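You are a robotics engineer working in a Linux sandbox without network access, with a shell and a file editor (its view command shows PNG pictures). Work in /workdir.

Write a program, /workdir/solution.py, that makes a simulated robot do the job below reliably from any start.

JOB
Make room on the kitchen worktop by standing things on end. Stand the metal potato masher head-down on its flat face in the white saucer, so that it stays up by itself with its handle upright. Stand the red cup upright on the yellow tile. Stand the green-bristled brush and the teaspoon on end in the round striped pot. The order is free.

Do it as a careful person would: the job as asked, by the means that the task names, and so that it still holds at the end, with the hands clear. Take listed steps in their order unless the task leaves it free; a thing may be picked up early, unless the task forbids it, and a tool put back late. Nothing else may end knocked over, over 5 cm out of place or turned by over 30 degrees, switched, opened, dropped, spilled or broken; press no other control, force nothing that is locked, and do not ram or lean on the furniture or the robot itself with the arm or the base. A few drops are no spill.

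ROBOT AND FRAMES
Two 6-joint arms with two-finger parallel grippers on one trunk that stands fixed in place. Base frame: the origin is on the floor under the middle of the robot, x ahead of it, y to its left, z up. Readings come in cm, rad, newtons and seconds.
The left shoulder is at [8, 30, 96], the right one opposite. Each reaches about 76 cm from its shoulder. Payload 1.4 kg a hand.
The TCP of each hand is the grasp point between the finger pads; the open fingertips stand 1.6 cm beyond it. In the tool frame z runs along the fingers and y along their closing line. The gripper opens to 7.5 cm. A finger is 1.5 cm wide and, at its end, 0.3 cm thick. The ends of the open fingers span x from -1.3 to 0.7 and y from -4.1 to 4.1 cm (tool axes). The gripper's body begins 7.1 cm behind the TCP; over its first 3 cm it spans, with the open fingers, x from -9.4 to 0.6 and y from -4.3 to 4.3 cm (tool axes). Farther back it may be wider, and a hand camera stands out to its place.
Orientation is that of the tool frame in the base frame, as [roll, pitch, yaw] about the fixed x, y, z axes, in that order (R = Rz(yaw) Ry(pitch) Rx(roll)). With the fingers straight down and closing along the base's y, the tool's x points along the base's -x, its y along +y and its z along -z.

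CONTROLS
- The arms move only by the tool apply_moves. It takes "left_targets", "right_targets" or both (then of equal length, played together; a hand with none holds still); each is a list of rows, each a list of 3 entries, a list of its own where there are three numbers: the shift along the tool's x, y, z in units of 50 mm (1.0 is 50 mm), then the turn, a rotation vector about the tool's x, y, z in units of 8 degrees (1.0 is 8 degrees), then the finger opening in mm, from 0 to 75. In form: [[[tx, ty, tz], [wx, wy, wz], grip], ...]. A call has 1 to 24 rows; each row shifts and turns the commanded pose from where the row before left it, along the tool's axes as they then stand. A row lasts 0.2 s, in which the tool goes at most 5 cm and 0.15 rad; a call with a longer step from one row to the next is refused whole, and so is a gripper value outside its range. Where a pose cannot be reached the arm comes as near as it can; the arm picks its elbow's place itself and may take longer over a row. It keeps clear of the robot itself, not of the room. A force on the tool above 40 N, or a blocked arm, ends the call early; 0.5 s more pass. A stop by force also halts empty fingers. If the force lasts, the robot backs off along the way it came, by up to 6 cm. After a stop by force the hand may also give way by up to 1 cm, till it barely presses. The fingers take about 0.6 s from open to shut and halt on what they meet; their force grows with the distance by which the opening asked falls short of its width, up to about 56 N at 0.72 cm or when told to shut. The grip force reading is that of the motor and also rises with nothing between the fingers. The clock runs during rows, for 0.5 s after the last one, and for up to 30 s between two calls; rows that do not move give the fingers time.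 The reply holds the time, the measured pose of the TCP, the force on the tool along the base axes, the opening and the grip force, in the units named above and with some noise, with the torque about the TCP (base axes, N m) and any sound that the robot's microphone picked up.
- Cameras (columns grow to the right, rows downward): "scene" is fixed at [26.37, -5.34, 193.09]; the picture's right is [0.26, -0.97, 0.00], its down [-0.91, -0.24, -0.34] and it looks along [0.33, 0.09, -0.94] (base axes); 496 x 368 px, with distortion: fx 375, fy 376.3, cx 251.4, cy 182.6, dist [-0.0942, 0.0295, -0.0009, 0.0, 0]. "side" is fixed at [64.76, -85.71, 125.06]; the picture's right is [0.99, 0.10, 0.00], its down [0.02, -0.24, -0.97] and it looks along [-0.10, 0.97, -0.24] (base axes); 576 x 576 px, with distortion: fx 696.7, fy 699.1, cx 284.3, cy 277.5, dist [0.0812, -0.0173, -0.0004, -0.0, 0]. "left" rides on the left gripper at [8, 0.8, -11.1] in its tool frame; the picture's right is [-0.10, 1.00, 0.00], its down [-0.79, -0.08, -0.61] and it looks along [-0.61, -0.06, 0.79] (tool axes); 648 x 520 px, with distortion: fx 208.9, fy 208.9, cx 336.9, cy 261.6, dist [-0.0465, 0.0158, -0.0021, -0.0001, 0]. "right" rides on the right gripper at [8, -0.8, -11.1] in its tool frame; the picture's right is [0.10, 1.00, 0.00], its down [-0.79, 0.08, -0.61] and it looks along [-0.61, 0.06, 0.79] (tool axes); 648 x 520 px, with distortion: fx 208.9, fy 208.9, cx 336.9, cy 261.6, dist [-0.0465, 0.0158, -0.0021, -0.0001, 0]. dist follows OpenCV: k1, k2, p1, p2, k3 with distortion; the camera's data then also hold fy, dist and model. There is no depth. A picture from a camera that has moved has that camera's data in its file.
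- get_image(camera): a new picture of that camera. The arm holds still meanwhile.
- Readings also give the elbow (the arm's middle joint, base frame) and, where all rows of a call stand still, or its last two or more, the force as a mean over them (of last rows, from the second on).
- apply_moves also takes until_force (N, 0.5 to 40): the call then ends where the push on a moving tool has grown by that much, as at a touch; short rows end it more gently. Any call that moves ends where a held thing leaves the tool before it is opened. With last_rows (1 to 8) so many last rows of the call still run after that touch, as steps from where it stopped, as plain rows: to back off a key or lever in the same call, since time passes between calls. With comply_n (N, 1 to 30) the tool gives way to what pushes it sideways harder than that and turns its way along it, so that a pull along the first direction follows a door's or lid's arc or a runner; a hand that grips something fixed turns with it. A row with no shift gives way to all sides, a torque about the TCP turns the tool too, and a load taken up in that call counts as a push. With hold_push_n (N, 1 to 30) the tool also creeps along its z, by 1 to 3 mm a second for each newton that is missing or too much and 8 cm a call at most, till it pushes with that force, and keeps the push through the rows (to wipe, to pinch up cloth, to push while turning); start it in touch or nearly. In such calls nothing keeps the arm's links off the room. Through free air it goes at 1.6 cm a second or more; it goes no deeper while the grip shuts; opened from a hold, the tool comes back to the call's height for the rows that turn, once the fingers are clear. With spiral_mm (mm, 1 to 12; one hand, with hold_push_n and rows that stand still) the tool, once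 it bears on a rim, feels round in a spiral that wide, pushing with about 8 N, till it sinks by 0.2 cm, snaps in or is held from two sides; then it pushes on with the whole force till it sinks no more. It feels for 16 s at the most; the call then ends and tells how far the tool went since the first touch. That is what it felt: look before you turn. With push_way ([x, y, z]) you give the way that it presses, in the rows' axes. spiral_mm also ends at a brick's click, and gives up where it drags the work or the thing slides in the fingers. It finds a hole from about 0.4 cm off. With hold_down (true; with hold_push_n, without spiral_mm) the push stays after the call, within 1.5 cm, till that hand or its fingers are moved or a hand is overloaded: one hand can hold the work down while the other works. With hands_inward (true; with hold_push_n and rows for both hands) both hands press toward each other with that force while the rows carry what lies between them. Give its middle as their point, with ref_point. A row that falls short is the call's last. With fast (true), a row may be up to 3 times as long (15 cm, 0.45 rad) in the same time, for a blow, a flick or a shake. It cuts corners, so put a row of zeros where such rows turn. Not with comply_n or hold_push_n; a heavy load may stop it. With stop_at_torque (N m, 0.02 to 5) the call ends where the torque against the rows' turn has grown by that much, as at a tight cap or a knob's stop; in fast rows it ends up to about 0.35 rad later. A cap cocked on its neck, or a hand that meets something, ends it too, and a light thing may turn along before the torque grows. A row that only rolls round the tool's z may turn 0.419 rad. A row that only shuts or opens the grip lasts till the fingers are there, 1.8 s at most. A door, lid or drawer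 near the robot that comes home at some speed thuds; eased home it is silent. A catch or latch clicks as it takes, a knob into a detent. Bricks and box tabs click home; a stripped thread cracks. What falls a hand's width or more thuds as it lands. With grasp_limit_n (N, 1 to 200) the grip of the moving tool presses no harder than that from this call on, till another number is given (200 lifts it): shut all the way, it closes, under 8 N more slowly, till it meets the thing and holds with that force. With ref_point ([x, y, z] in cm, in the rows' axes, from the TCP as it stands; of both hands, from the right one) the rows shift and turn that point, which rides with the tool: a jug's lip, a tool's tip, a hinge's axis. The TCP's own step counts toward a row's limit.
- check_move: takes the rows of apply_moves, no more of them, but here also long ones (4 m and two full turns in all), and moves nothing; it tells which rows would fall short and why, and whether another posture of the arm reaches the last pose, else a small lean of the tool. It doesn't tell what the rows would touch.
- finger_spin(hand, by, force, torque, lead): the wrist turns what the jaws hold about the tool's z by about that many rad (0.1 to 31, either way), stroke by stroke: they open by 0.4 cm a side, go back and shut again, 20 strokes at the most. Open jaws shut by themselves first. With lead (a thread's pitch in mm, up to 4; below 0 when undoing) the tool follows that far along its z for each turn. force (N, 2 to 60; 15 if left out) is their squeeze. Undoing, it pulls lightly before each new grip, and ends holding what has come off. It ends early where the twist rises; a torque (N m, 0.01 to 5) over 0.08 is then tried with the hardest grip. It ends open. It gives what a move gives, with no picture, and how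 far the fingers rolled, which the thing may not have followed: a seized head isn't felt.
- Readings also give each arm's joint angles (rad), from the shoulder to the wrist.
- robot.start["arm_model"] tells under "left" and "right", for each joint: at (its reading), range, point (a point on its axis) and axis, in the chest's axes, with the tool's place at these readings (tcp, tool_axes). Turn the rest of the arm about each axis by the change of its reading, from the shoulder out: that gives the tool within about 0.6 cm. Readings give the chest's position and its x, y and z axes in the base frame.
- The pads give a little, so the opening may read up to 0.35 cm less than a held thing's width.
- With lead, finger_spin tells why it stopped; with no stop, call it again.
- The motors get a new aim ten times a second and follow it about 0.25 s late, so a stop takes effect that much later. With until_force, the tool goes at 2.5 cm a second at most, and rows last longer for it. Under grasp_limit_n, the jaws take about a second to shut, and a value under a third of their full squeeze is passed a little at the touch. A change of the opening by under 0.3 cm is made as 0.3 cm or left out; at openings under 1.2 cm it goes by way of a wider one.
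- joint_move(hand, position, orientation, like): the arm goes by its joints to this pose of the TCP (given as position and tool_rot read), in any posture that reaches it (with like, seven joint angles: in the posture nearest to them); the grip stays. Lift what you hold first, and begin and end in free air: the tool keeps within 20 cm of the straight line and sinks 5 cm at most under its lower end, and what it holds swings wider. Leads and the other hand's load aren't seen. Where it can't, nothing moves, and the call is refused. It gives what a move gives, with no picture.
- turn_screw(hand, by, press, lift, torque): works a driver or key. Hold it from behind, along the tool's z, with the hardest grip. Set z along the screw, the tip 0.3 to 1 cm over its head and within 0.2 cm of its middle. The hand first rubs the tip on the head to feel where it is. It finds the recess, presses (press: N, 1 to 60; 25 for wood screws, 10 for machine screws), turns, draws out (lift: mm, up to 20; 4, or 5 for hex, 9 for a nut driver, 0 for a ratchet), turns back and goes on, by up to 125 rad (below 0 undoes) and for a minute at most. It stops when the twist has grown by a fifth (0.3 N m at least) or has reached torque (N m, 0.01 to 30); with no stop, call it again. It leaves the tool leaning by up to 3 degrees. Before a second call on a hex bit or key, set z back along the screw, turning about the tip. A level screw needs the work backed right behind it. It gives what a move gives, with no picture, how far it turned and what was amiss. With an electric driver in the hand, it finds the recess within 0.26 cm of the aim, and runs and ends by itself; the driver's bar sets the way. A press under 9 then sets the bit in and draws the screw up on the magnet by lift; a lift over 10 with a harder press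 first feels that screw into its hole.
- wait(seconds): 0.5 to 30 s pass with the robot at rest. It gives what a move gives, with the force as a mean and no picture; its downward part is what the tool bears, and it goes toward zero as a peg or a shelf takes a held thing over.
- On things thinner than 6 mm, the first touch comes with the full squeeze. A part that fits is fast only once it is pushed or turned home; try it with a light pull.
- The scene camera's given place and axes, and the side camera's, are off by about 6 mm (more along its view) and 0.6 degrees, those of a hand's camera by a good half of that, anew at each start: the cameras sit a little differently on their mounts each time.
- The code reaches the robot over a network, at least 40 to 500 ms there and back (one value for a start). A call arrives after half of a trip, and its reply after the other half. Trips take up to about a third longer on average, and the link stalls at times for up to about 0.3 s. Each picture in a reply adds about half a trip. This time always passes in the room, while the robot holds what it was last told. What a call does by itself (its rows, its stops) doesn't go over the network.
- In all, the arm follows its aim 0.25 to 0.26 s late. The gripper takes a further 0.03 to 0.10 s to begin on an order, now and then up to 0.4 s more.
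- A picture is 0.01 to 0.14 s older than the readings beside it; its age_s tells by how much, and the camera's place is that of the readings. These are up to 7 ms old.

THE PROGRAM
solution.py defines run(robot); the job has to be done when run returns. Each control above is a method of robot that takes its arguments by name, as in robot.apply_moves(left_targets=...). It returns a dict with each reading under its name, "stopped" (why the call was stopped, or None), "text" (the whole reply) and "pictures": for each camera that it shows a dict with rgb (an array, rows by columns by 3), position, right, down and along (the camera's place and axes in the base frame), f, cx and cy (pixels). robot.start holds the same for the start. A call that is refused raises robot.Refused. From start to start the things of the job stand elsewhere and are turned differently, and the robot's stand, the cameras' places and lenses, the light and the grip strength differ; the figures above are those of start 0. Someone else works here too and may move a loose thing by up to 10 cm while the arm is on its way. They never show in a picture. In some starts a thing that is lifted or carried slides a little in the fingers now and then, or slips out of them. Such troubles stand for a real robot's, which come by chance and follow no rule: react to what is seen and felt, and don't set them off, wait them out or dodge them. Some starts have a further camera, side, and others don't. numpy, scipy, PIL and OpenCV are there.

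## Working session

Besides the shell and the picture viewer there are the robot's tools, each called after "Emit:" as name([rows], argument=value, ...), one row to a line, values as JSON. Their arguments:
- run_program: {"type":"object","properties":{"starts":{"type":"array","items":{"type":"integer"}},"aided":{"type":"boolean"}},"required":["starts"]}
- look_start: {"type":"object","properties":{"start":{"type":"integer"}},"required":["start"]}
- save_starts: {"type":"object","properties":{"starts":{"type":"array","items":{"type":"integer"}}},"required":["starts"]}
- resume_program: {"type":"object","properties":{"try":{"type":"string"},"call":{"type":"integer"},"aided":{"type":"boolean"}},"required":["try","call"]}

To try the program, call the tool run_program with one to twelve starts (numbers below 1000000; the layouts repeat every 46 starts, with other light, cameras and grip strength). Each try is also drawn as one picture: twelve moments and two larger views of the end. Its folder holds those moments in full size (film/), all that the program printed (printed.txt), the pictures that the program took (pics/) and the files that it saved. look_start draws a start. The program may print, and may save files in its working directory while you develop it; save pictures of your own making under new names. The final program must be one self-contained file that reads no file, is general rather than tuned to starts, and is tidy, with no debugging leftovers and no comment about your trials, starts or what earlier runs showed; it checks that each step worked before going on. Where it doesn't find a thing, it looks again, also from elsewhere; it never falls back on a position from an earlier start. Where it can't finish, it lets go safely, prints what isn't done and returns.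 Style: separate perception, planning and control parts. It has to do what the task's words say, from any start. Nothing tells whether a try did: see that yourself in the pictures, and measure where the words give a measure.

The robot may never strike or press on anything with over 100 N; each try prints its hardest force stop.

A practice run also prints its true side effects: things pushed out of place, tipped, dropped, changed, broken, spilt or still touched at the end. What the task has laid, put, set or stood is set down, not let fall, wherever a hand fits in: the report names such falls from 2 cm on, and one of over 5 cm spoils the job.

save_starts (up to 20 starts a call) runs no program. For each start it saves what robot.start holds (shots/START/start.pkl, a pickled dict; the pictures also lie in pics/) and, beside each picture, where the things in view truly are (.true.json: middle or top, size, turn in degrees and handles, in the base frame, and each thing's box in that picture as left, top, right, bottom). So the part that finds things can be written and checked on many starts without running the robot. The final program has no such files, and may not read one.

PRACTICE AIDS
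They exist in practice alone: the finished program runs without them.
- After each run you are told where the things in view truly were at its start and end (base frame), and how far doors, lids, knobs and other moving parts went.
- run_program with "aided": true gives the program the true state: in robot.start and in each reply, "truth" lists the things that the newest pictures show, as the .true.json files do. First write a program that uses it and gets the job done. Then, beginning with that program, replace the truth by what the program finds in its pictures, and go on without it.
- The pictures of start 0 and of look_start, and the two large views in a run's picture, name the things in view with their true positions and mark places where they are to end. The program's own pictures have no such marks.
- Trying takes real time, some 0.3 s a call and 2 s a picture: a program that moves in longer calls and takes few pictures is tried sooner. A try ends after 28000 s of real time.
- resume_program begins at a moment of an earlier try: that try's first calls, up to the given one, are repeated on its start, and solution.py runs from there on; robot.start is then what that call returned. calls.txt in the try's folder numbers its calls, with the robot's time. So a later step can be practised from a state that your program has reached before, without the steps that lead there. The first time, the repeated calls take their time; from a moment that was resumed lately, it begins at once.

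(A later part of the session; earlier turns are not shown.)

```bash
cd /workdir && cat src/p6_world.py src/p7_plan.py
```

```text
# ======================================================================
# Perception: what is where
# ======================================================================

@dataclass(eq=False)
class Thing:
    """A shape with what is believed of it.

    pose is where it was last seen, and views are the pictures taken since it last moved.
    While a hand holds it, grasp is its pose in that hand's tool frame.
    """
    shape: Shape
    play: float = 0.0
    pose: np.ndarray = None
    lost: bool = True
    stowed: bool = False
    views: list = field(default_factory=list)
    hand: str = None
    grasp: np.ndarray = None

    @property
    def name(self):
        return self.shape.name

    def points(self, pose=None):
        return apply(self.pose if pose is None else pose, self.shape.hull)


class World:
    """Keeps track of the things. play is the turn that a coarse search may be off by."""

    AREA = ((28, -48), (85, 48))
    # Where things can lie, from the hob's front knob: up to its edge, the sink and the tins.
    BARE = ((-15, -74), (33, -4))
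    GUESSES = 40000
    TILE_TOP, SAUCER_FLOOR, POT_FLOOR, POT_RIM = 1.2, 0.45, 0.6, 11.9

    def __init__(self):
        self.hob = Thing(hob_shape(), 1 * DEG)
        self.pot = Thing(pot_shape())
        self.saucer = Thing(saucer_shape())
        self.tile = Thing(tile_shape(), 8 * DEG)
        self.masher = Thing(masher_shape(), 20 * DEG)
        self.cup = Thing(cup_shape(), 25 * DEG)
        self.brush = Thing(brush_shape(), 8 * DEG)
        self.spoon = Thing(spoon_shape(), 8 * DEG)
        self.loose = [self.pot, self.saucer, self.tile, self.masher, self.cup, self.brush, self.spoon]
        self.random = np.random.default_rng(0)

    def standing(self):
        return [thing for thing in self.loose if thing.pose is not None and not thing.hand]

    def screens(self, *seen):
        """Balls that stand for the bulky things, other than those that are to be seen."""
        return [(apply(thing.pose, thing.shape.middle * UP), radius)
                for thing, radius in ((self.pot, 6.3), (self.cup, 3.7))
                if not (thing.lost or thing.hand or thing in seen)]

    def _fit(self, thing, views):
        return Fit([Sight(view, thing.shape, screens=self.screens(thing)) for view in views])

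    @staticmethod
    def _telling(thing, views, pose, count):
        """The views that show most of a thing, sharpest first."""
        points = thing.shape.edges[:, 0]

        def worth(view):
            uv = view.project(apply(pose, points))
            shown = np.mean(sample(np.float32(~view.hidden), uv) > 0.5)
            return shown * view.focal[0] / np.linalg.norm(origin(view.pose) - origin(pose))

        rated = sorted(((worth(view), view) for view in views), key=lambda pair: -pair[0])
        return [view for value, view in rated[:count] if value > 1.2]

    def _settled(self, thing, views):
        """The believed pose, moved a little along the worktop to fit the views."""
        pivot = shift(origin(thing.pose))
        spread = np.array([0.2, 0.2, 0, 0, 0, thing.play / 5])
        return self._fit(thing, views).refine(pivot[None], (inverse(pivot) @ thing.pose)[None],
                                              spread, (2, 1.5, 1.2, 1.2, 1.2), 64)[0][0]

    def _support(self, places):
        """Height of what a cup or a masher would stand on at some places."""
        height = np.full(len(places), WORKTOP)
        for base, radius, top in ((self.tile, 5, self.TILE_TOP), (self.saucer, 3, self.SAUCER_FLOOR)):
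            if base.pose is not None:
                height += top * (np.linalg.norm(places - base.pose[:2, 3], axis=1) < radius)
        return height

    def _guesses(self, thing):
        """Pivots and resting poses, spread over the places where a thing can be."""
        on_bare = thing is not self.hob and not self.hob.lost
        low, high = np.array(self.BARE) + self.hob.pose[:2, 3] if on_bare else self.AREA
        places = self.random.uniform(low, high, (self.GUESSES, 2))
        turned = thing.play > 2 * DEG
        upright = thing in (self.cup, self.masher)
        heights = self._support(places) if upright else WORKTOP
        pivots = shift(*places.T, heights) @ turn("z", turned * self.random.uniform(-4, 4, len(places)))
        rests = thing.shape.rests if thing.pose is not None else thing.shape.rests[:1]
        tails = rests[self.random.integers(len(rests), size=len(places))]
        if thing is self.spoon:
            points = apply(pivots @ tails, np.array([(-5, 0, 0.2), (0, 0, 1), (4.7, 0, 1)]))
            free = np.ones(len(places), bool)
            for other in set(self.standing()) - {thing}:
                gaps = other.shape.distance(apply(inverse(other.pose), points))
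                free &= np.median(gaps, 1) > 1.2
            pivots, tails = pivots[free], tails[free]
        return pivots, tails

    def _search(self, thing):
        fit = self._fit(thing, thing.views[-12:])
        pose = fit.search(*self._guesses(thing), np.array([0.7, 0.7, 0, 0, 0, thing.play]))
        views = self._telling(thing, thing.views, pose, 5)
        if views:
            seen, edges, colours = self._fit(thing, views).quality(pose)
            note("search", thing.name, pose, seen, edges, colours)
            if seen > 0.5 and edges > 0.17 and colours > 0.6 and edges + colours / 2 > 0.6:
                thing.pose, thing.lost = pose, False

    def _follow(self, thing, fresh):
        """Check that a thing is still where it was, and refine that; else mark it lost."""
        views = self._telling(thing, fresh, thing.pose, 4)
        if not views:
            return
        pose = self._settled(thing, views)
        seen, edges, colours = self._fit(thing, views).quality(pose)
        note("follow", thing.name, pose, seen, edges, colours)
        if seen < 0.3:
            return
        if edges + colours / 2 < 0.45:
            thing.lost, thing.views = True, []
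            return
        if np.abs(thing.points(pose) - thing.points()).max() > 1 if thing.shape.solid else False:
            thing.pose, thing.views = pose, []
        thing.views += views
        thing.pose = self._settled(thing, self._telling(thing, thing.views, thing.pose, 5) or views)

    def update(self, fresh):
        for thing in [self.hob] + self.loose:
            if thing.hand or thing.stowed:
                continue
            if not thing.lost:
                self._follow(thing, fresh)
            if thing.lost:
                thing.views += fresh
                self._search(thing)

    def follow_grasp(self, thing, views, tool):
        """Measure how a held thing sits in the hand; false if it isn't seen there."""
        fit = Fit([Sight(view, thing.shape, tool, self.screens(thing), False) for view in views])
        slides = self.random.normal(size=(1500, 6)) * [1.0, 0, 0.7, 0, 10 * DEG, 0]
        slides[:300] /= 5
        grasp = fit.search(screw(slides), np.tile(thing.grasp, (len(slides), 1, 1)),
                           np.r_[0.3, 0.15, 0.3, np.array([1.5, 2, 1.5]) * DEG], seeds=4)
        seen, edges, colours = fit.quality(grasp)
        note("grasp", thing.name, tool @ grasp, seen, edges, colours, unscrew(grasp @ inverse(thing.grasp)))
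        if seen > 0.3 and edges > 0.15 and colours > 0.45:
            thing.grasp = grasp
            return True
        return False


class Eyes:
    """Takes pictures, calibrates with them and tells the world."""

    def __init__(self, robot, motion):
        self.robot, self.motion = robot, motion
        self.world = World()
        self.lenses = {hand: View(hand, robot.start["pictures"][hand]) for hand in HANDS}
        self.calibration = Calibration({hand: inverse(motion.aim[hand]) @ self.lenses[hand].given
                                        for hand in HANDS})
        for hand in HANDS:
            self._hide_hand(self.lenses[hand])
        self.woods = {camera: [np.float32([5.15, 0.15, 0.2])] for camera in HANDS + ("scene",)}

    def balls(self, hand):
        links = self.calibration.arms[hand].links(self.motion.joints[hand])
        return Body.centres(links, self.motion.width[hand])

    def tool(self, hand):
        return self.calibration.arms[hand].tool(self.motion.joints[hand])

    def _hide_hand(self, view):
        camera = inverse(self.calibration.mount(view.camera))
        view.hide_blocks(apply(camera, block) for block in Body.blocks(self.motion.width[view.camera]))

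    def picture(self, camera):
        """A new view; a hand's is taken again if its arm had not come to rest."""
        for _ in range(3):
            reply = self.robot.get_image(camera=camera)
            view = View(camera, reply["pictures"][camera])
            self.calibration.place(view)
            if camera not in HANDS or self.motion.rests_at(camera, view.joints):
                break
        for hand in HANDS:
            part = Body.LINKS if hand == camera else slice(None)
            view.hide_balls(self.balls(hand)[part], Body.RADII[part] + 0.3)
        if camera in HANDS:
            self._hide_hand(view)
        view.balance(np.median(self.woods[camera], 0))
        self.woods[camera].append(view.wood)
        self.calibration.add(view)
        note("picture", camera, view, reply.get("truth"))
        return view

    def calibrate(self):
        """The first calibration, from a varied set of pictures taken with open hands."""
        fingers = fingers_shape()
        tip = 1.6 * UP
        for hand in HANDS:
            view = copy.copy(self.lenses[hand])
            shots = [other.rgb for other in self.calibration.views if other.camera == hand]
            view.rgb = np.mean(shots, 0).astype(np.uint8)
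            view.pose, view.hidden, view.maps = self.calibration.mounts[hand], 0 * view.hidden > 0, {}
            fit = Fit([Sight(view, fingers)])
            spread = np.r_[np.full(3, 0.3), np.zeros(3)]
            starts = np.tile(np.eye(4), (4, 1, 1))
            poses, scores = fit.refine(starts, starts, spread, (5, 4, 3, 2, 1.5, 1.2, 1.2))
            pose = poses[scores.argmax()]
            note("fingers", hand, pose, *fit.quality(pose))
            if fit.quality(pose)[1] > 0.2:
                self.calibration.fingertips[hand] = tip, apply(inverse(view.pose) @ pose, tip)
        self.calibration.adjust([0.05, 0.03, 0.02, 0.01, 0.006, 0.004, 0.003, 0.003, 0.003])
        self.world.update(self.calibration.views[1:])

    def look(self, *cameras):
        for view in self.calibration.views:
            view.maps.clear()
        fresh = [self.picture(camera) for camera in cameras]
        if len(self.calibration.matches):
            self.calibration.adjust([0.008, 0.004, 0.003])
        self.world.update(fresh)
        return fresh


# ======================================================================
# Planning: free space, routes and viewpoints
# ======================================================================

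class Space:
    """Where one arm can go, as things stand."""

    FAR = 1e3
    # Boxes around the fixed kitchen, from the hob's front knob: the worktop, the hob, its
    # knobs and grates, what stands along the wall, the boiler, the tap and the side counter.
    KITCHEN = np.array([((-14.7, -FAR, -FAR), (FAR, FAR, 0)), ((-7.3, -5.3, -FAR), (FAR, FAR, 0.8)),
                        ((-1.8, -1.8, -FAR), (FAR, 1.8, 3.6)), ((-5, 7, -FAR), (FAR, FAR, 6)),
                        ((30, -FAR, -FAR), (FAR, FAR, FAR)), ((8, -FAR, 43), (FAR, FAR, FAR)),
                        ((16, -FAR, -FAR), (FAR, -86, FAR)), ((-FAR, -FAR, -FAR), (FAR, -101, FAR))])
    TRUNK = np.array([((-FAR, -FAR, -FAR), (12, FAR, 99))])
    UNSEEN = np.array([((28, -FAR, -FAR), (FAR, FAR, 104)), ((48, -FAR, -FAR), (FAR, FAR, FAR)),
                       ((-FAR, -FAR, -FAR), (FAR, -62, FAR))])
    PADDING = np.where(np.arange(len(Body.RADII)) < len(Body.RADII) + Body.FINGERS.start, 0.8, 0)
    BERTH, STEP = 3.0, 1.5

    def __init__(self, eyes, hand, other_balls=None):
        world = eyes.world
        self.eyes, self.hand, self.arm = eyes, hand, eyes.calibration.arms[hand]
        self.things = world.standing()
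        self.load = next((thing for thing in world.loose if thing.hand == hand), None)
        self.other = eyes.balls(opposite(hand)) if other_balls is None else other_balls
        boxes = [self.TRUNK]
        if world.hob.pose is not None:
            boxes.append(self.KITCHEN + origin(world.hob.pose))
        if any(thing.pose is None for thing in (world.hob, world.masher, world.pot)):
            boxes.append(self.UNSEEN)
        self.boxes = np.concatenate(boxes)
        self.random = np.random.default_rng(0)

    def room(self, points, ignore=()):
        """Distance from points to the nearest obstacle, the other arm included."""
        gaps = np.full(points.shape[:-1], self.FAR)
        for low, high in self.boxes:
            gaps = np.minimum(gaps, np.maximum(low - points, points - high).max(-1))
        for thing in self.things:
            near = np.linalg.norm(points - apply(thing.pose, thing.shape.middle), axis=-1) < 24
            if thing not in ignore and near.any():
                local = apply(inverse(thing.pose), points[near])
                gaps[near] = np.minimum(gaps[near], thing.shape.distance(local))
        radii = np.resize(Body.RADII, len(self.other)) + 2
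        low, high = self.other.min(0) - 14, self.other.max(0) + 14
        near = ((points > low) & (points < high)).all(-1)
        if near.any():
            gaps[near] = np.minimum(gaps[near], (cdist(points[near], self.other) - radii).min(1))
        return gaps

    def clearance(self, q, opening, load=None, ignore=()):
        """Least gap around the arm, and around the points of a load in its tool frame."""
        links = self.arm.links(np.nan_to_num(q))
        gaps = self.room(Body.centres(links, opening), ignore) - Body.RADII - self.PADDING
        if load is not None:
            gaps = np.concatenate([gaps, self.room(apply(links[-1], load), ignore)], -1)
        return np.where(self.arm.leeway(q) > -0.02, gaps.min(-1), -self.FAR)

    def _margin(self, corners, opening, load):
        """By how much a path keeps its berth, which may narrow toward its two ends."""
        path = subdivide(corners, lambda q: Body.centres(self.arm.links(q), opening), self.STEP)
        gaps = self.clearance(path, opening, load)
        steps = np.arange(len(path))
        wanted = np.minimum(gaps[0] + 0.1 * steps, gaps[-1] + 0.1 * steps[::-1]) - 0.3
        return np.min(gaps - np.minimum(wanted, self.BERTH))

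    def route(self, start, goal, opening):
        """Corners of a free path in joint space, or None."""
        load = None if self.load is None else apply(self.load.grasp, self.load.shape.hull)
        if self._margin([start, goal], opening, load) >= 0:
            return [start, goal]
        shares = self.random.uniform(0, 1, (1500, 1))
        scales = self.random.uniform(0.1, 0.8, (1500, 1))
        stops = start + shares * (goal - start) + scales * self.random.normal(size=(1500, 6))
        stops = stops[self.arm.leeway(stops) > 0.05]
        stops = stops[self.clearance(stops, opening, load) > self.BERTH]
        weights = np.array([2, 2, 1.5, 1, 1, 0.5])
        out, on = (np.linalg.norm((stops - end) * weights, axis=1) for end in (start, goal))
        from_start, to_goal = [], []
        for n in np.argsort(out + on)[:150]:
            stop = stops[n]
            first, second = (self._margin([end, stop], opening, load) >= 0 for end in (start, goal))
            if first and second:
                return [start, stop, goal]
            from_start += [stop] * int(first)
            to_goal += [stop] * int(second)
        for a, b in itertools.product(from_start[:8], to_goal[:8]):
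            if self._margin([a, b], opening, load) >= 0:
                return [start, a, b, goal]
        return None

    def viewpoints(self, points, direction, screens, unlike=()):
        """Postures whose camera sees the points, best first.

        Good ones are close, lie in the direction from the points and differ from those in unlike.
        """
        q = self.random.uniform([-1.1, -0.8, 0.5, -1.4, -1.2, -1.8], [1.1, 1.7, 2.7, 1.4, 1.2, 1.8],
                                (60000, 6))
        tools = self.arm.tool(q)
        ahead = (tools[:, 0, 3] > 24) & (np.abs(tools[:, 2, 3] - 113) < 17) & (tools[:, 2, 2] < 0.3)
        q, cameras = q[ahead], tools[ahead] @ self.eyes.calibration.mount(self.hand)
        lens = self.eyes.lenses[self.hand]
        clear = cv2.erode(np.float32(~lens.hidden), np.ones((25, 25)), borderValue=0)
        shown = sample(clear, lens.pixels(apply(inverse(cameras), points))) > 0.5
        q, cameras, shown = (a[shown.mean(1) > 0.6] for a in (q, cameras, shown))
        eye = origin(cameras)[:, None]
        rays = unit(points - eye)
        own = Body.centres(self.arm.links(q), 7.5)[:, Body.LINKS]
        shown &= ~overlaps(rays, own - eye, Body.RADII[Body.LINKS] + 0.5)
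        shown &= ~overlaps(rays, self.other - eye, np.resize(Body.RADII, len(self.other)) + 0.3)
        for centre, radius in screens:
            shown &= in_sight(points - eye, (centre - eye), radius)
        toward = eye[:, 0] - points.mean(0)
        cost = np.maximum(np.linalg.norm(toward, axis=1), 20) * (2 - unit(toward) @ unit(direction))
        cost += 120 * (1 - shown.mean(1)) + 2 * np.abs(q - self.eyes.motion.joints[self.hand]).max(1)
        for earlier in unlike:
            cost += 40 * np.exp(-np.sum((q - earlier) ** 2, 1) / 1.5)
        q = q[np.argsort(cost)[:3000]]
        return q[self.clearance(q, 7.5) > self.BERTH]


# ======================================================================
# Planning: grasps and placements
# ======================================================================

@dataclass
class Hold:
    """Ways to grip a thing, with the width that the fingers must pass and a cost.

    tools are the tool's poses in the thing's frame before the fingers shut, seated after.
    """
    tools: np.ndarray
    seated: np.ndarray
    width: np.ndarray
    cost: np.ndarray

    def __getitem__(self, index):
        return Hold(self.tools[index], self.seated[index], self.width[index], self.cost[index])


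def pinches(thing, places, closings, slants, depth=0.0):
    """Holds at places (x, y, z, width, cost), from all round each closing direction.

    closings turn the closing line from the thing's y about its z. slants (a pose and a cost
    each) set the hand askew, which the fingers straighten out as they shut. The place comes to
    lie depth beyond the TCP, or as much more as the worktop demands.
    """
    places = np.array(places, float)
    skews, skew_costs = map(np.array, zip(*slants))
    p, s, closing, angle = grid(range(len(places)), range(len(slants)), np.array(closings) * DEG,
                                np.arange(0, 360, 5) * DEG)
    aimed = turn("z", closing) @ turn("y", angle)
    tools = shift(places[p, :3]) @ skews[s] @ aimed
    height, down, aslant = (thing.pose @ tools)[:, 2, [3, 2, 1]].T * np.c_[[1, -1, 1]]
    tip_z, tip_radius = Body.FINGER[0, 1:]
    missing = WORKTOP + tip_radius + np.abs(aslant) * places[p, 3] / 2 - height
    depths = np.maximum(depth, tip_z + missing / np.maximum(down, 0.1))
    back = shift(0, 0, -depths)
    hold = Hold(tools @ back, shift(places[p, :3]) @ aimed @ back, places[p, 3],
                places[p, 4] + skew_costs[s])
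    return hold[(depths < 1.5) & (down > -0.1)]


def holds(world, thing):
    """All ways to grip a thing as it lies or stands now."""
    if thing is world.cup:
        return pinches(thing, [(0, 0, 3.8, 6.3, 0), (0, 0, 4.5, 6.3, 0.2), (0, 0, 5.1, 6.4, 0.8)],
                       range(0, 360, 10), [(np.eye(4), 0)], 0.2)
    if thing is world.masher:
        edgewise = abs(thing.pose[2, 1]) > 0.7
        places = [(0, 0, z, 1.6 if edgewise else 0.9, abs(z - 16) / 10) for z in np.arange(11, 23, 1.5)]
        return pinches(thing, places, (90, 270) if edgewise else (0, 180),
                       [(turn("z", a * DEG), (a / 25) ** 2) for a in range(-30, 31, 6)])
    slants = [(turn("z", a * DEG) @ turn("x", b * DEG), (a / 12) ** 2 + (b / 8) ** 2)
              for a in (-16, -8, 0, 8, 16) for b in (-14, -7, 0, 7, 14)]
    if thing is world.brush:
        places = [(x, 0, 0.55, 1.9, 0) for x in (-7, -5, -4, -3, -1, 1)]
        places += [(2.2, 0, 0.55, 2.3, 0), (3.2, 0, 0.55, 2.3, 0), (5.2, 0, 0.55, 3.4, 0.5)]
    else:
        places = [(-5.5, 0, 0.18, 0.7, 0.8), (-4.7, 0, 0.27, 0.7, 0.3), (-4, 0, 0.35, 0.7, 0),
                  (-3.2, 0, 0.5, 0.7, 0), (-2.4, 0, 0.63, 0.7, 0), (0, 0, 1.0, 0.45, 0.5),
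                  (4.8, 0, 1.0, 2.9, 2)]
    return pinches(thing, places, (0, 180), slants)


@dataclass
class Berth:
    """Where a thing is to stand.

    stances are its upright poses, with costs. Each of the variants is an offset and a lean
    along the hand's heading, a height to let go at, and a cost. It comes in from rise above.
    """
    centre: np.ndarray
    stances: list
    variants: np.ndarray
    rise: float
    base: Thing = None


def berth(world, thing):
    """Where the job wants a thing."""
    if thing is world.masher:
        return Berth(origin(world.saucer.pose) + world.SAUCER_FLOOR * UP, [(np.eye(4), 0)],
                     np.zeros((1, 4)), 3.0, world.saucer)
    if thing is world.cup:
        offset, lean = grid((0, -1, -1.8), np.array([0, -6, -12]) * DEG)
        return Berth(origin(world.tile.pose) + world.TILE_TOP * UP, [(np.eye(4), 0)],
                     np.c_[offset, lean, 0 * lean, offset ** 2 + 15 * np.abs(lean)], 3.0, world.tile)
    ends = {world.spoon: (0, 1), world.brush: (1.5, 0)}[thing]
    stances = [(turn("y", side * 90 * DEG), cost) for side, cost in zip((1, -1), ends)]
    aside, tilt = (0.7, 6 * DEG) if thing is world.spoon else (-0.7, 0)
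    offset, lean, height = grid((-1.2, -0.7, 0, 0.7), np.array([-6, 0, 6]) * DEG, (0, 0.7, 1.3))
    cost = np.abs(offset - aside) + 5 * np.abs(lean - tilt) + 1.5 * height
    return Berth(origin(world.pot.pose) + world.POT_FLOOR * UP, stances,
                 np.c_[offset, lean, height, cost], world.POT_RIM + 1.5, world.pot)


def strain(arm, q):
    """A cost that grows toward the joints' ends, and is infinite beyond them."""
    leeway = arm.leeway(q)
    return np.where(leeway > 0.02, 1.5 * np.clip(1 - leeway / 0.3, 0, 1) ** 2, np.inf)


def crowding(gap, least):
    """A cost that grows as a gap narrows, and is infinite below the least."""
    return np.where(gap >= least, 2 * np.clip(1 - (gap - least) / 1.2, 0, 1) ** 2, np.inf)


def spread_for(width):
    """The opening with which the fingers pass over a width."""
    return np.minimum(width + 2.0, 7.5)


APPROACH, LIFT, RETREAT = 7.0, 3.0, 6.0


def reachable(space, thing, hold):
    """The holds that an arm can approach and lift from, with that in their costs."""
    tools = thing.pose @ hold.tools
    poses = [tools @ shift(0, 0, -back) for back in (0, 2.5, APPROACH)] + [shift(LIFT * UP) @ tools]
    q = space.arm.joints(np.stack(poses, 1))
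    cost = hold.cost + strain(space.arm, q).max(1)
    for width in np.unique(hold.width):
        some = np.flatnonzero((hold.width == width) & np.isfinite(cost))
        opening = spread_for(width)
        if len(some):
            # Judged a little higher, since the fingertips may touch the worktop.
            raised = space.arm.joints(shift(0.9 * UP) @ tools[some])
            balls = Body.centres(space.arm.links(q[some, :2]), opening)
            to_thing = thing.shape.distance(apply(inverse(thing.pose), balls)) - Body.RADII
            cost[some] += crowding(space.clearance(raised, opening, ignore=[thing]), 0.3)
            cost[some] += crowding(space.clearance(q[some, 0], opening, ignore=[thing]), -0.6) / 10
            cost[some] += crowding((to_thing - space.PADDING).min((1, 2)), 0.1) / 2
            cost[some] += crowding(space.clearance(q[some, 2], 7.5), 1.0) / 2
    return replace(hold, cost=cost)[np.argsort(cost)[:np.isfinite(cost).sum()]]


def placements(thing, place, hold):
    """Tool poses that set a thing in its berth: the holds' numbers, the poses and the costs."""
    numbers, tools, costs = [], [], []
    heading, variant = grid(np.arange(-100, 101, 8) * DEG, range(len(place.variants)))
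    offset, lean, height, cost = place.variants[variant].T
    for stance, stance_cost in place.stances:
        points = apply(stance, thing.shape.hull)
        foot = points[points[:, 2] < points[:, 2].min() + 0.5]
        stance = shift(-np.r_[(foot.min(0) + foot.max(0))[:2] / 2, points[:, 2].min()]) @ stance
        held = stance @ hold.seated
        forward = held[:, :3, 2] * (1, 1, 0) - 0.01 * held[:, :3, 0]
        facing_ahead = turn("z", -np.arctan2(forward[:, 1], forward[:, 0]))
        raised = np.abs(np.sin(lean)) * np.ptp(foot[:, :2], axis=0).min() / 2
        spot = (shift(place.centre) @ turn("z", heading) @ shift(offset, 0, height + raised)
                @ turn("y", lean))
        fitting = np.flatnonzero(held[:, 2, 2] < 0.2)
        tools.append((spot @ (facing_ahead @ held)[fitting, None]).reshape(-1, 4, 4))
        numbers.append(np.repeat(fitting, len(spot)))
        costs.append((hold.cost[fitting, None] + cost + stance_cost).ravel())
    return np.concatenate(numbers), np.concatenate(tools), np.concatenate(costs)


def best_placement(space, thing, place, hold, near=None):
    """The cheapest of the placements that an arm can do: cost, hold and tool pose; or None."""
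    numbers, tools, cost = placements(thing, place, hold)
    q = space.arm.joints(tools)
    cost = cost + strain(space.arm, q) + 0.3 * np.nan_to_num(np.abs(q[:, 4:])).sum(1)
    if near is not None:
        cost += 2 * np.nan_to_num(np.abs(q - near)).max(1)
    order = np.argsort(cost)[:np.isfinite(cost).sum()]
    best = None
    for some in np.array_split(order, len(order) // 150 + 1)[:40]:
        if not len(some) or best and cost[some[0]] > best[0]:
            break
        down = tools[some]
        rises = np.linspace(0, place.rise, int(place.rise // 3) + 1)
        path = shift(rises[:, None] * UP) @ down[:, None]
        q = space.arm.joints(np.concatenate([path, (down @ shift(0, 0, -RETREAT))[:, None]], 1))
        opening = spread_for(hold.width[numbers[some]].max())
        total = cost[some] + strain(space.arm, q).max(1)
        total += crowding(space.clearance(q, opening, ignore=[thing]).min(1), 0.3)
        points = apply(path @ inverse(hold.seated[numbers[some], None]), thing.shape.hull)
        points[..., 2] = np.maximum(points[..., 2], place.centre[2] + 1.5)
        total += crowding(space.room(points, ignore=[thing]).min((1, 2)), 0.2)
        n = total.argmin()
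        if np.isfinite(total[n]) and (best is None or total[n] < best[0]):
            best = total[n], hold[numbers[some[n], None]], down[n]
    return best
```

```bash
cd /workdir && cat dev/plantest.py dev/data.py dev/explore3.py dev/m9.py dev/build.sh dev/common.py; cat dev/a.txt dev/b.txt; ls view | tail -30
```

```text
from data import *
import sol
sol.note=lambda *a:None
MOUNTS={'left':screw([8.04,0.79,-11.09,-0.4965,-0.5473,1.6014]),'right':screw([8.04,-0.78,-11.11,-0.5336,-0.4838,1.4153])}
PARK={h:Arm(h).joints(tool_pose([30,s*47,113],s*35*DEG,45*DEG)) for h,s in(('left',1),('right',-1))}
class M:
    joints=dict(PARK); width={h:7.5 for h in HANDS}
W=World()
def setup(n):
    e=Eyes.__new__(Eyes); e.world=W; e.motion=M; e.calibration=Calibration(MOUNTS); t=truth(n)
    for th in [W.hob]+W.loose:
        th.pose=tpose(th.name,t[NAMES[th.name]]) if NAMES[th.name] in t else None; th.lost=False; th.hand=None
    return e
if __name__=='__main__':
  for n in range(int(sys.argv[1]),46,int(sys.argv[2])):
    e=setup(n); out=f'{n:2d}'; t0=time.time()
    for th in (W.masher,W.cup,W.spoon,W.brush):
        if th.pose is None or berth.__call__ is None or W.tile.pose is None and th is W.cup: out+=' | unknown'; continue
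        res=[]; cnt=[]
        for h in HANDS:
            sp=Space(e,h); H=reachable(sp,th,holds(W,th)); cnt.append(len(H.cost))
            b=best_placement(sp,th,berth(W,th),H[:400]) if len(H.cost) else None
            if b: res.append((b[0],h,b[1],b[2]))
        if not res: out+=f' | {th.name[:3]} NONE {cnt}'.ljust(33); th.pose=shift(75,23,191); continue
        c,h,H,down=min(res,key=lambda r:r[0]); g=th.pose@H.tools[0]; p=origin(H.tools[0]@shift(0,0,1))
        th.pose=down@inverse(H.seated[0]); sk=np.linalg.norm(unscrew(H.tools[0]@inverse(H.seated[0]))[3:])/DEG
        out+=f' | {th.name[:3]} {h[0]} {c:4.1f} t{np.arccos(-g[2,2])/DEG:3.0f}>{np.arccos(-down[2,2])/DEG:3.0f} @{p[2] if th in(W.masher,W.cup) else p[0]:4.1f}{"^" if down[2,0]>0 else " "}s{sk:2.0f}'
    print(out,round(time.time()-t0),flush=True)
from cal1 import *
NAMES={'masher':'potato masher','cup':'coffee cup','teaspoon':'teaspoon','brush':'pastry brush','pot':'striped pot','saucer':'dishwasher tablet saucer','tile':'tile trivet','hob':'hob front left knob'}
SH={s.name:s for s in (f() for f in (masher_shape,cup_shape,spoon_shape,brush_shape,pot_shape,saucer_shape,tile_shape,hob_shape))}
def tpose(name,t):
    T=shift(*t['centre'][:2],91)
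    if name in('hob','pot','saucer'): return T
    return T@turn('z',t['yaw']*DEG)@shift(-1.95*(name=='cup'),0,0)
RUNS=('006_start9','006_start10','005_start7','005_start13','005_start3')
def oldrun(run):
    C=pickle.load(open(f'../runs/{run}/cal.pkl','rb')); n=int(run.split('start')[1])
    for v in C.views:
        v.maps={}
        v.hidden[:]=False
        if v.camera in HANDS:
            v.hide_blocks([apply(inverse(C.mount(v.camera)),b) for b in Body.blocks(7.5)])
            v.hide_balls(Body.centres(C.arms[v.camera].links(v.joints),7.5)[Body.LINKS],Body.RADII[Body.LINKS])
        v.balance(np.array([5,.17,.25],np.float32))
        v.true={k:tpose(k,t) for k in NAMES for t in (v.truth or []) if t['name']==NAMES[k]}
    return C
def draw(v,shape,T,size=300,pad=1.25):
    loc=inverse(v.pose)@T; c=origin(inverse(loc)); P,Tn,A,B,N=shape.edges.transpose(1,0,2); ray=P-c
    n=np.cross(Tn,ray); d=np.linalg.norm(n,axis=1); n=n/d[:,None]; ext=np.hypot((A*n).sum(1),(B*n).sum(1)); ext=ext/np.sqrt(np.maximum(1-(ext/d)**2,.1))
    vis=(N*ray).sum(1)<=0; uv=v.pixels(apply(loc,P+n*ext[:,None]))[vis]
    lo,hi=uv.min(0),uv.max(0); s=size/max((hi-lo).max()*pad,20); m=(lo+hi)/2
    M=np.array([[s,0,size/2-s*m[0]],[0,s,size/2-s*m[1]]],float)
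    rgb=np.where(v.hidden[...,None],v.rgb//2+np.array([0,0,60],np.uint8),v.rgb)
    im=cv2.warpAffine(rgb,M,(size,size),flags=cv2.INTER_CUBIC)
    for p in uv: cv2.circle(im,tuple(np.rint((M@np.r_[p,1])*16).astype(int).tolist()),18,(0,255,255),-1,cv2.LINE_AA,4)
    return np.ascontiguousarray(im[::-1,::-1]) if v.camera in HANDS else im
import pickle
def readpose(r,h):
    T=shift(r[h+'_position']); T[:3,:3]=Rotation.from_euler('xyz',r[h+'_tool_rot']).as_matrix(); return T
def run(robot):
    A={h:Arm(h) for h in HANDS}
    cmd={h:readpose(robot.start,h) for h in HANDS}; log=[]; moves=[]; grip={h:75 for h in HANDS}
    def go(h,q,tag='',rest=1,**kw):
        q0=A[h].joints(cmd[h]); n=1
        while True:
            s=np.linspace(0,1,n+1); s=np.sin(s*np.pi/2)
            P=A[h].tool(q0+(q-q0)*s[:,None]); P[0]=cmd[h]
            S=unscrew(inverse(P[:-1])@P[1:])
            if np.linalg.norm(S[:,:3],axis=1).max()<3 and np.linalg.norm(S[:,3:],axis=1).max()<.13: break
            n+=1
        rows=[[list(s[:3]/5),list(s[3:]/8/DEG),grip[h]] for s in S]+[[[0,0,0],[0,0,0],grip[h]]]*rest
        for i in range(0,len(rows),24): r=robot.apply_moves(**{h+'_targets':rows[i:i+24]},**kw)
        cmd[h]=P[-1]
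        if r['stopped'] or 'reach' in r['text']: print(tag,r['text'][:300])
        if r['stopped']: cmd[h]=readpose(r,h)
        moves.append((tag,h,q0,q,r)); return r
    def settle(h,q,tag):
        r=go(h,q,tag); c=q.copy()
        for k in range(5):
            c=c+q-A[h].joints(readpose(r,h)); r=go(h,c,tag+'fix',rest=0)
        moves.append((tag+'goal',h,q,q,robot.wait(seconds=1)))
        return c
    def pic(c,tag): log.append((tag,grip['right'],moves[-1][-1],robot.get_image(camera=c)))
    J=lambda *a:A['right'].joints(tool_pose(*a))
    go('right',J([29,-30,100],0,0)); go('right',J([40,-32,112],0,60*DEG))
    q=settle('right',J([66,-35,114],0,90*DEG),'a'); pic('side','a')
    for g in (75,64,40,29,18,7,0):
        grip['right']=g; go('right',q,'grip',rest=4); pic('right','g')
    pic('side','a0')
    for roll in (90,-90):
        q=settle('right',J([66,-35,114],0,90*DEG,roll*DEG),'b')
        for g in (75,0):
            grip['right']=g; go('right',q,'grip',rest=4); pic('side','b%d'%roll)
    grip['right']=75
    q=settle('right',J([58,-50,118],-78*DEG,95*DEG),'c'); pic('side','c')
    q=settle('right',J([58,-35,110],0,60*DEG),'d'); pic('side','d')
    grip['right']=20
    q=settle('right',J([56,-24,96],0,30*DEG),'e'); q0=J([56,-24,96],0,30*DEG)
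    for z in np.arange(95.5,89.9,-.5):
        go('right',J([56,-24,z],0,30*DEG)+q-q0,'down%.1f'%z,rest=2)
    pic('side','e')
    go('right',J([56,-24,100],0,30*DEG))
    pickle.dump((robot.start,log,moves),open('log.pkl','wb'))
from data import *
rng=np.random.default_rng(0)
for run in RUNS:
  C=oldrun(run)
  vs=[C.views[0]]+[v for v in C.views[1:] if v.camera in HANDS and (v.k<30 or '006' in run) and origin(v.pose)[0]<50][:10]
  pot=origin(C.views[0].true['pot'])+[0,0,5.8]
  for k in sys.argv[1:]:
    S=SH[k]
    tr=[v.true[k] for v in vs if k in v.true]; T=tr[-1]; t=time.time()
    n=30000; x,y,a=rng.uniform([28,-45,-np.pi],[85,48,np.pi],(n,3)).T
    if k in('hob','pot','saucer'): a=a*0
    piv=shift(x,y,91)@turn('z',a); tails=np.tile(np.eye(4),(n,1,1)); sp=np.array([.8,.8,0,0,0,{'hob':1,'pot':0,'saucer':0,'masher':25,'cup':20}.get(k,8)*DEG])
    F=Fit([Sight(v,S,screens=[(pot,6.3)]*(k!='pot')) for v in vs]); P=F.search(piv,tails,sp); t=time.time()-t
    far=np.linalg.norm(origin(piv)-origin(T),axis=1)>12; P2=F.search(piv[far],tails[far],sp)
    q=lambda P:np.array(F.quality(P))
    e=unscrew(inverse(T)@P); print(run[-7:],k[:6].ljust(6),e[:2],round(e[5]/DEG,1),'q',q(P),'false',q(P2),round(t,1),'moved' if apart(tr[0],T)>.3 else '')
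#!/bin/bash
cd /workdir; cat src/p*.py > dev/sol.py
import pickle, json, numpy as np, cv2, glob, os
def load(n): return pickle.load(open(f'/workdir/shots/{n}/start.pkl','rb'))
def truth(n):
    return {t['name']:t for t in json.load(open(f'/workdir/shots/{n}/pics/000_scene.true.json'))['things']}
def starts(): return sorted(int(os.path.basename(p)) for p in glob.glob('/workdir/shots/*'))
def save(name,rgb): cv2.imwrite(f'/workdir/view/{name}.png',np.ascontiguousarray(rgb[:,:,::-1]))
def tile(ims,cols):
    h=max(i.shape[0] for i in ims); w=max(i.shape[1] for i in ims)
    rows=(len(ims)+cols-1)//cols
    out=np.zeros((rows*h,cols*w,3),np.uint8)
    for k,i in enumerate(ims): out[k//cols*h:k//cols*h+i.shape[0],k%cols*w:k%cols*w+i.shape[1]]=i
    return out
def ortho(v,z=91.,x0=85,y0=45,w=850,h=520,s=.1):
    c,r=np.meshgrid(np.arange(w),np.arange(h)); X=np.stack([x0-r*s,y0-c*s,np.full(c.shape,z)],-1)
    return cv2.remap(v.rgb,v.project(X),None,cv2.INTER_CUBIC)
 0 | mas l  1.4 t 90> 90 @21.5 s18 | cup r  0.5 t 55> 55 @ 3.3 s 0 | tea r  8.3 t 30> 54 @ 4.6 s 8 | bru r  7.6 t 36> 55 @-7.1 s17 28
 2 | mas l  1.1 t 85> 85 @19.9 s18 | cup r  0.7 t 55> 55 @ 3.3 s 0 | tea NONE [962, 0]              | bru l  5.8 t 15> 75 @-4.0^s 0 12
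 4 | mas l  1.1 t 85> 85 @19.9 s18 | cup r  0.4 t 55> 55 @ 3.3 s 0 | tea l  2.8 t 25> 65 @-5.7 s 0 | bru l  5.7 t 14> 90 @ 3.2 s14 18
 6 | mas l  1.1 t 85> 85 @19.9 s18 | cup r  0.4 t 55> 55 @ 3.3 s 0 | tea l  2.5 t 20> 70 @-5.6 s 0 | bru l  7.8 t 15> 85 @-3.0 s14 20
 8 | mas l  1.1 t 85> 85 @19.9 s18 | cup r  0.4 t 50> 50 @ 3.3 s 0 | tea l  4.1 t  0> 84 @-5.5 s 0 | bru l  3.2 t 20> 70 @ 3.2 s 8 18
10 | mas l  1.1 t 85> 85 @19.9 s18 | cup r  0.4 t 55> 55 @ 3.3 s 0 | tea l  5.4 t 10> 94 @-5.4 s 0 | bru l  1.9 t 30> 60 @ 3.2 s 0 10
12 | mas l  1.0 t 75> 75 @18.2 s12 | cup r  0.4 t 50> 50 @ 3.3 s 0 | tea l  4.1 t  0> 84 @-5.5 s 0 | bru NONE [1859, 0]             18
14 | mas l  1.1 t 85> 85 @19.9 s18 | cup r  0.5 t 55> 55 @ 3.3 s 0 | tea r 15.0 t 37> 61 @-5.0^s16 | bru NONE [1089, 0]             15
16 | mas l  1.0 t 75> 75 @18.2 s12 | cup r  1.0 t 55> 55 @ 3.3 s 0 | tea l  4.5 t 20> 70 @-4.8 s 8 | bru l  5.0 t 21> 70 @ 3.3 s17 20
18 | mas l  1.1 t 85> 85 @19.9 s18 | cup r  0.4 t 45> 45 @ 3.2 s 0 | tea l  4.8 t 10> 94 @-5.4 s 0 | bru l  3.8 t 21> 70 @ 3.3 s 7 10
20 | mas l  1.0 t 75> 75 @18.2 s12 | cup r  0.4 t 45> 45 @ 3.2 s 0 | tea l  3.9 t  0> 84 @-5.5 s 0 | bru l  4.2 t 15> 75 @-7.0 s 8 18
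22 | mas l  1.1 t 85> 85 @19.9 s18 | cup r  0.6 t 55> 55 @ 3.3 s 0 | tea NONE [1987, 286]           | bru l  9.9 t 24> 70 @ 1.1 s21 17
24 | mas l  1.1 t 80> 80 @18.3 s18 | cup r  0.4 t 55> 55 @ 3.3 s 0 | tea l  3.0 t 15> 75 @-5.6 s 0 | bru l  5.2 t 20> 70 @ 3.2^s 0 18
26 | mas l  1.1 t 75> 75 @18.2 s12 | cup r  0.4 t 50> 50 @ 3.3 s 0 | tea l  4.0 t  0> 84 @-5.5 s 0 | bru l  5.1 t 17> 75 @-3.0 s 7 18
28 | mas l  1.1 t 85> 85 @19.9 s18 | cup r  0.4 t 50> 50 @ 3.3 s 0 | tea r 10.7 t 17> 75 @-5.6^s11 | bru l  5.3 t 25> 71 @-5.0 s 0 19
30 | mas l  1.1 t 85> 85 @19.9 s18 | cup r  0.8 t 55> 55 @ 3.3 s 0 | tea l  6.3 t  7> 84 @-4.7 s11 | bru l  4.3 t 30> 60 @-3.0 s 8 18
32 | mas l  1.1 t 75> 75 @18.2 s12 | cup r  0.4 t 35> 35 @ 3.1 s 0 | tea l  3.0 t 15> 75 @-5.6 s 0 | bru l  3.8 t  9> 95 @ 2.2 s 7 21
34 | mas l  1.0 t 75> 75 @18.2 s12 | cup r  0.4 t 55> 55 @ 3.3 s 0 | tea l  3.9 t  5> 89 @-5.5 s 0 | bru l  2.5 t 12> 80 @ 3.2 s 7 15
36 | mas l  1.1 t 85> 85 @19.9 s18 | cup r  0.4 t 55> 55 @ 3.3 s 0 | tea l  2.9 t 20> 70 @-5.6 s 0 | bru l  2.7 t 20> 70 @ 5.2 s 8 16
38 | mas l  1.4 t 90> 90 @21.5 s18 | cup r  0.5 t 55> 55 @ 3.3 s 0 | tea l  5.3 t 10> 94 @-5.4 s 0 | bru l  5.8 t 15> 95 @ 3.2 s14 22
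40 | mas l  1.0 t 75> 75 @18.2 s12 | cup r  0.4 t 45> 45 @ 3.2 s 0 | tea l  4.2 t  0> 84 @-5.5 s 0 | bru l  3.0 t 30> 60 @-4.0 s 0 15
42 | mas l  1.1 t 85> 85 @19.9 s18 | cup r  1.2 t 55> 55 @ 3.3 s 0 | tea NONE [1306, 1]             | bru l  3.8 t 10> 94 @ 2.2 s 0 15
44 | mas l  1.4 t 90> 90 @21.5 s18 | cup r  5.8 t 60> 66 @ 4.7 s 0 | tea l  5.0 t 30> 66 @-4.9 s 8 | bru NONE [685, 0]              11
 1 | mas l  1.1 t 80> 80 @18.3 s18 | cup l  7.1 t 60> 66 @ 4.7 s 0 | tea NONE [1650, 6]             | bru l  3.5 t 12> 94 @ 3.2 s 7 14
 3 | mas l  1.1 t 85> 85 @19.9 s18 | cup r  0.5 t 55> 55 @ 3.3 s 0 | tea l  5.4 t  7> 84 @-5.5 s 7 | bru l  3.9 t 10> 94 @ 2.2 s 0 19
 5 | mas l  1.1 t 85> 85 @19.9 s18 | cup r  0.4 t 55> 55 @ 3.3 s 0 | tea l  4.7 t  5> 79 @-4.7 s 0 | bru l  2.6 t 21> 70 @ 3.3 s 7 11
 7 | mas l  1.1 t 85> 85 @19.9 s18 | cup r  0.4 t 50> 50 @ 3.3 s 0 | tea NONE [1129, 396]           | bru l  4.0 t 25> 65 @-5.0 s 0 17
 9 | mas l  1.1 t 85> 85 @19.9 s18 | cup r  0.4 t 55> 55 @ 3.3 s 0 | tea r  7.5 t 30> 66 @-5.7^s 0 | bru l  4.4 t 21> 70 @ 3.3 s 7 18
11 | mas l  1.1 t 85> 85 @19.9 s18 | cup r  0.4 t 55> 55 @ 3.3 s 0 | tea NONE [1053, 9]             | bru l  4.0 t 10> 94 @ 2.2 s 0 15
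13 | mas l  1.1 t 85> 85 @19.9 s18 | cup r  0.4 t 50> 50 @ 3.3 s 0 | tea l  3.5 t 15> 75 @-5.6 s 8 | bru l  3.6 t 17> 75 @ 3.2 s11 16
15 | mas l  1.1 t 75> 75 @18.2 s12 | cup r  0.5 t 55> 55 @ 3.3 s 0 | tea l  4.8 t  5> 89 @-5.5 s 0 | bru l  3.3 t 10> 80 @ 3.2 s 0 18
17 | mas l  1.1 t 85> 85 @19.9 s18 | cup r  0.4 t 50> 50 @ 3.3 s 0 | tea l  4.8 t 10> 94 @-5.4 s 0 | bru r  3.8 t 30> 60 @ 5.2 s 0 23
19 | mas l  1.1 t 85> 85 @19.9 s18 | cup r  0.4 t 50> 50 @ 3.3 s 0 | tea l  5.7 t  9> 89 @-5.5 s 7 | bru l  4.2 t 21> 70 @ 3.3 s11 14
21 | mas l  1.0 t 75> 75 @18.2 s12 | cup r  0.5 t 55> 55 @ 3.3 s 0 | tea r 10.0 t 40> 50 @ 4.4^s 0 | bru l  4.9 t 10>100 @-5.0 s 0 18
23 | mas l  1.1 t 85> 85 @19.9 s18 | cup r  0.4 t 45> 45 @ 3.2 s 0 | tea NONE [2073, 342]           | bru l  9.1 t 28> 65 @-3.1 s21 18
25 | mas l  1.1 t 80> 80 @18.3 s18 | cup r  0.4 t 55> 55 @ 3.3 s 0 | tea l  3.3 t 10> 74 @-5.6 s 0 | bru l  6.6 t 25> 71 @-3.0^s 0 17
27 | mas l  1.1 t 75> 75 @18.2 s12 | cup r  0.4 t 45> 45 @ 3.2 s 0 | tea l  3.4 t 10> 80 @-5.6 s 0 | bru l  1.8 t 20> 70 @ 3.2 s 0 15
29 | mas l  1.1 t 85> 85 @19.9 s18 | cup r  0.4 t 50> 50 @ 3.3 s 0 | tea r  9.5 t 21> 76 @-5.7^s11 | bru l  4.3 t 20> 76 @ 3.2 s 0 17
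31 | mas l  1.1 t 85> 85 @19.9 s18 | cup r  0.4 t 45> 45 @ 3.2 s 0 | tea l  2.5 t 20> 70 @-5.6 s 0 | bru NONE [1038, 58]            19
33 | mas l  1.1 t 85> 85 @19.9 s18 | cup r  0.4 t 50> 50 @ 3.3 s 0 | tea NONE [1953, 702]           | bru l  4.7 t 15> 75 @ 3.2^s 0 19
35 | mas l  1.0 t 75> 75 @18.2 s12 | cup r  0.4 t 45> 45 @ 3.2 s 0 | tea l  4.0 t  5> 89 @-5.5 s 0 | bru l  7.9 t 35> 61 @-3.0^s 0 14
37 | mas l  1.0 t 75> 75 @18.2 s12 | cup r  0.6 t 30> 30 @ 3.1 s 0 | tea l  4.0 t  5> 79 @-4.7 s 0 | bru l  1.6 t 15> 75 @ 3.2 s 0 20
39 | mas l  1.1 t 85> 85 @19.9 s18 | cup r  0.4 t 55> 55 @ 3.3 s 0 | tea l  4.9 t  5> 89 @-5.5 s 0 | bru l  6.6 t 25> 65 @ 2.2^s 0 17
41 | mas l  1.1 t 85> 85 @19.9 s18 | cup r  1.0 t 60> 60 @ 4.1 s 0 | tea l  4.1 t  0> 84 @-5.5 s 0 | bru l  6.6 t 25> 65 @ 2.2^s 0 18
43 | mas l  1.1 t 85> 85 @19.9 s18 | cup r  0.4 t 55> 55 @ 3.3 s 0 | tea NONE [1895, 0]             | bru l  4.4 t 21> 70 @ 3.3 s11 12
45 | mas l  1.1 t 85> 85 @19.9 s18 | cup r  0.4 t 55> 55 @ 3.3 s 0 | tea l  3.7 t 25> 59 @-5.7 s 8 | bru l  4.1 t 30> 60 @-3.0 s 8 20
scenes.png
sides.png
z.png
z2.png
```

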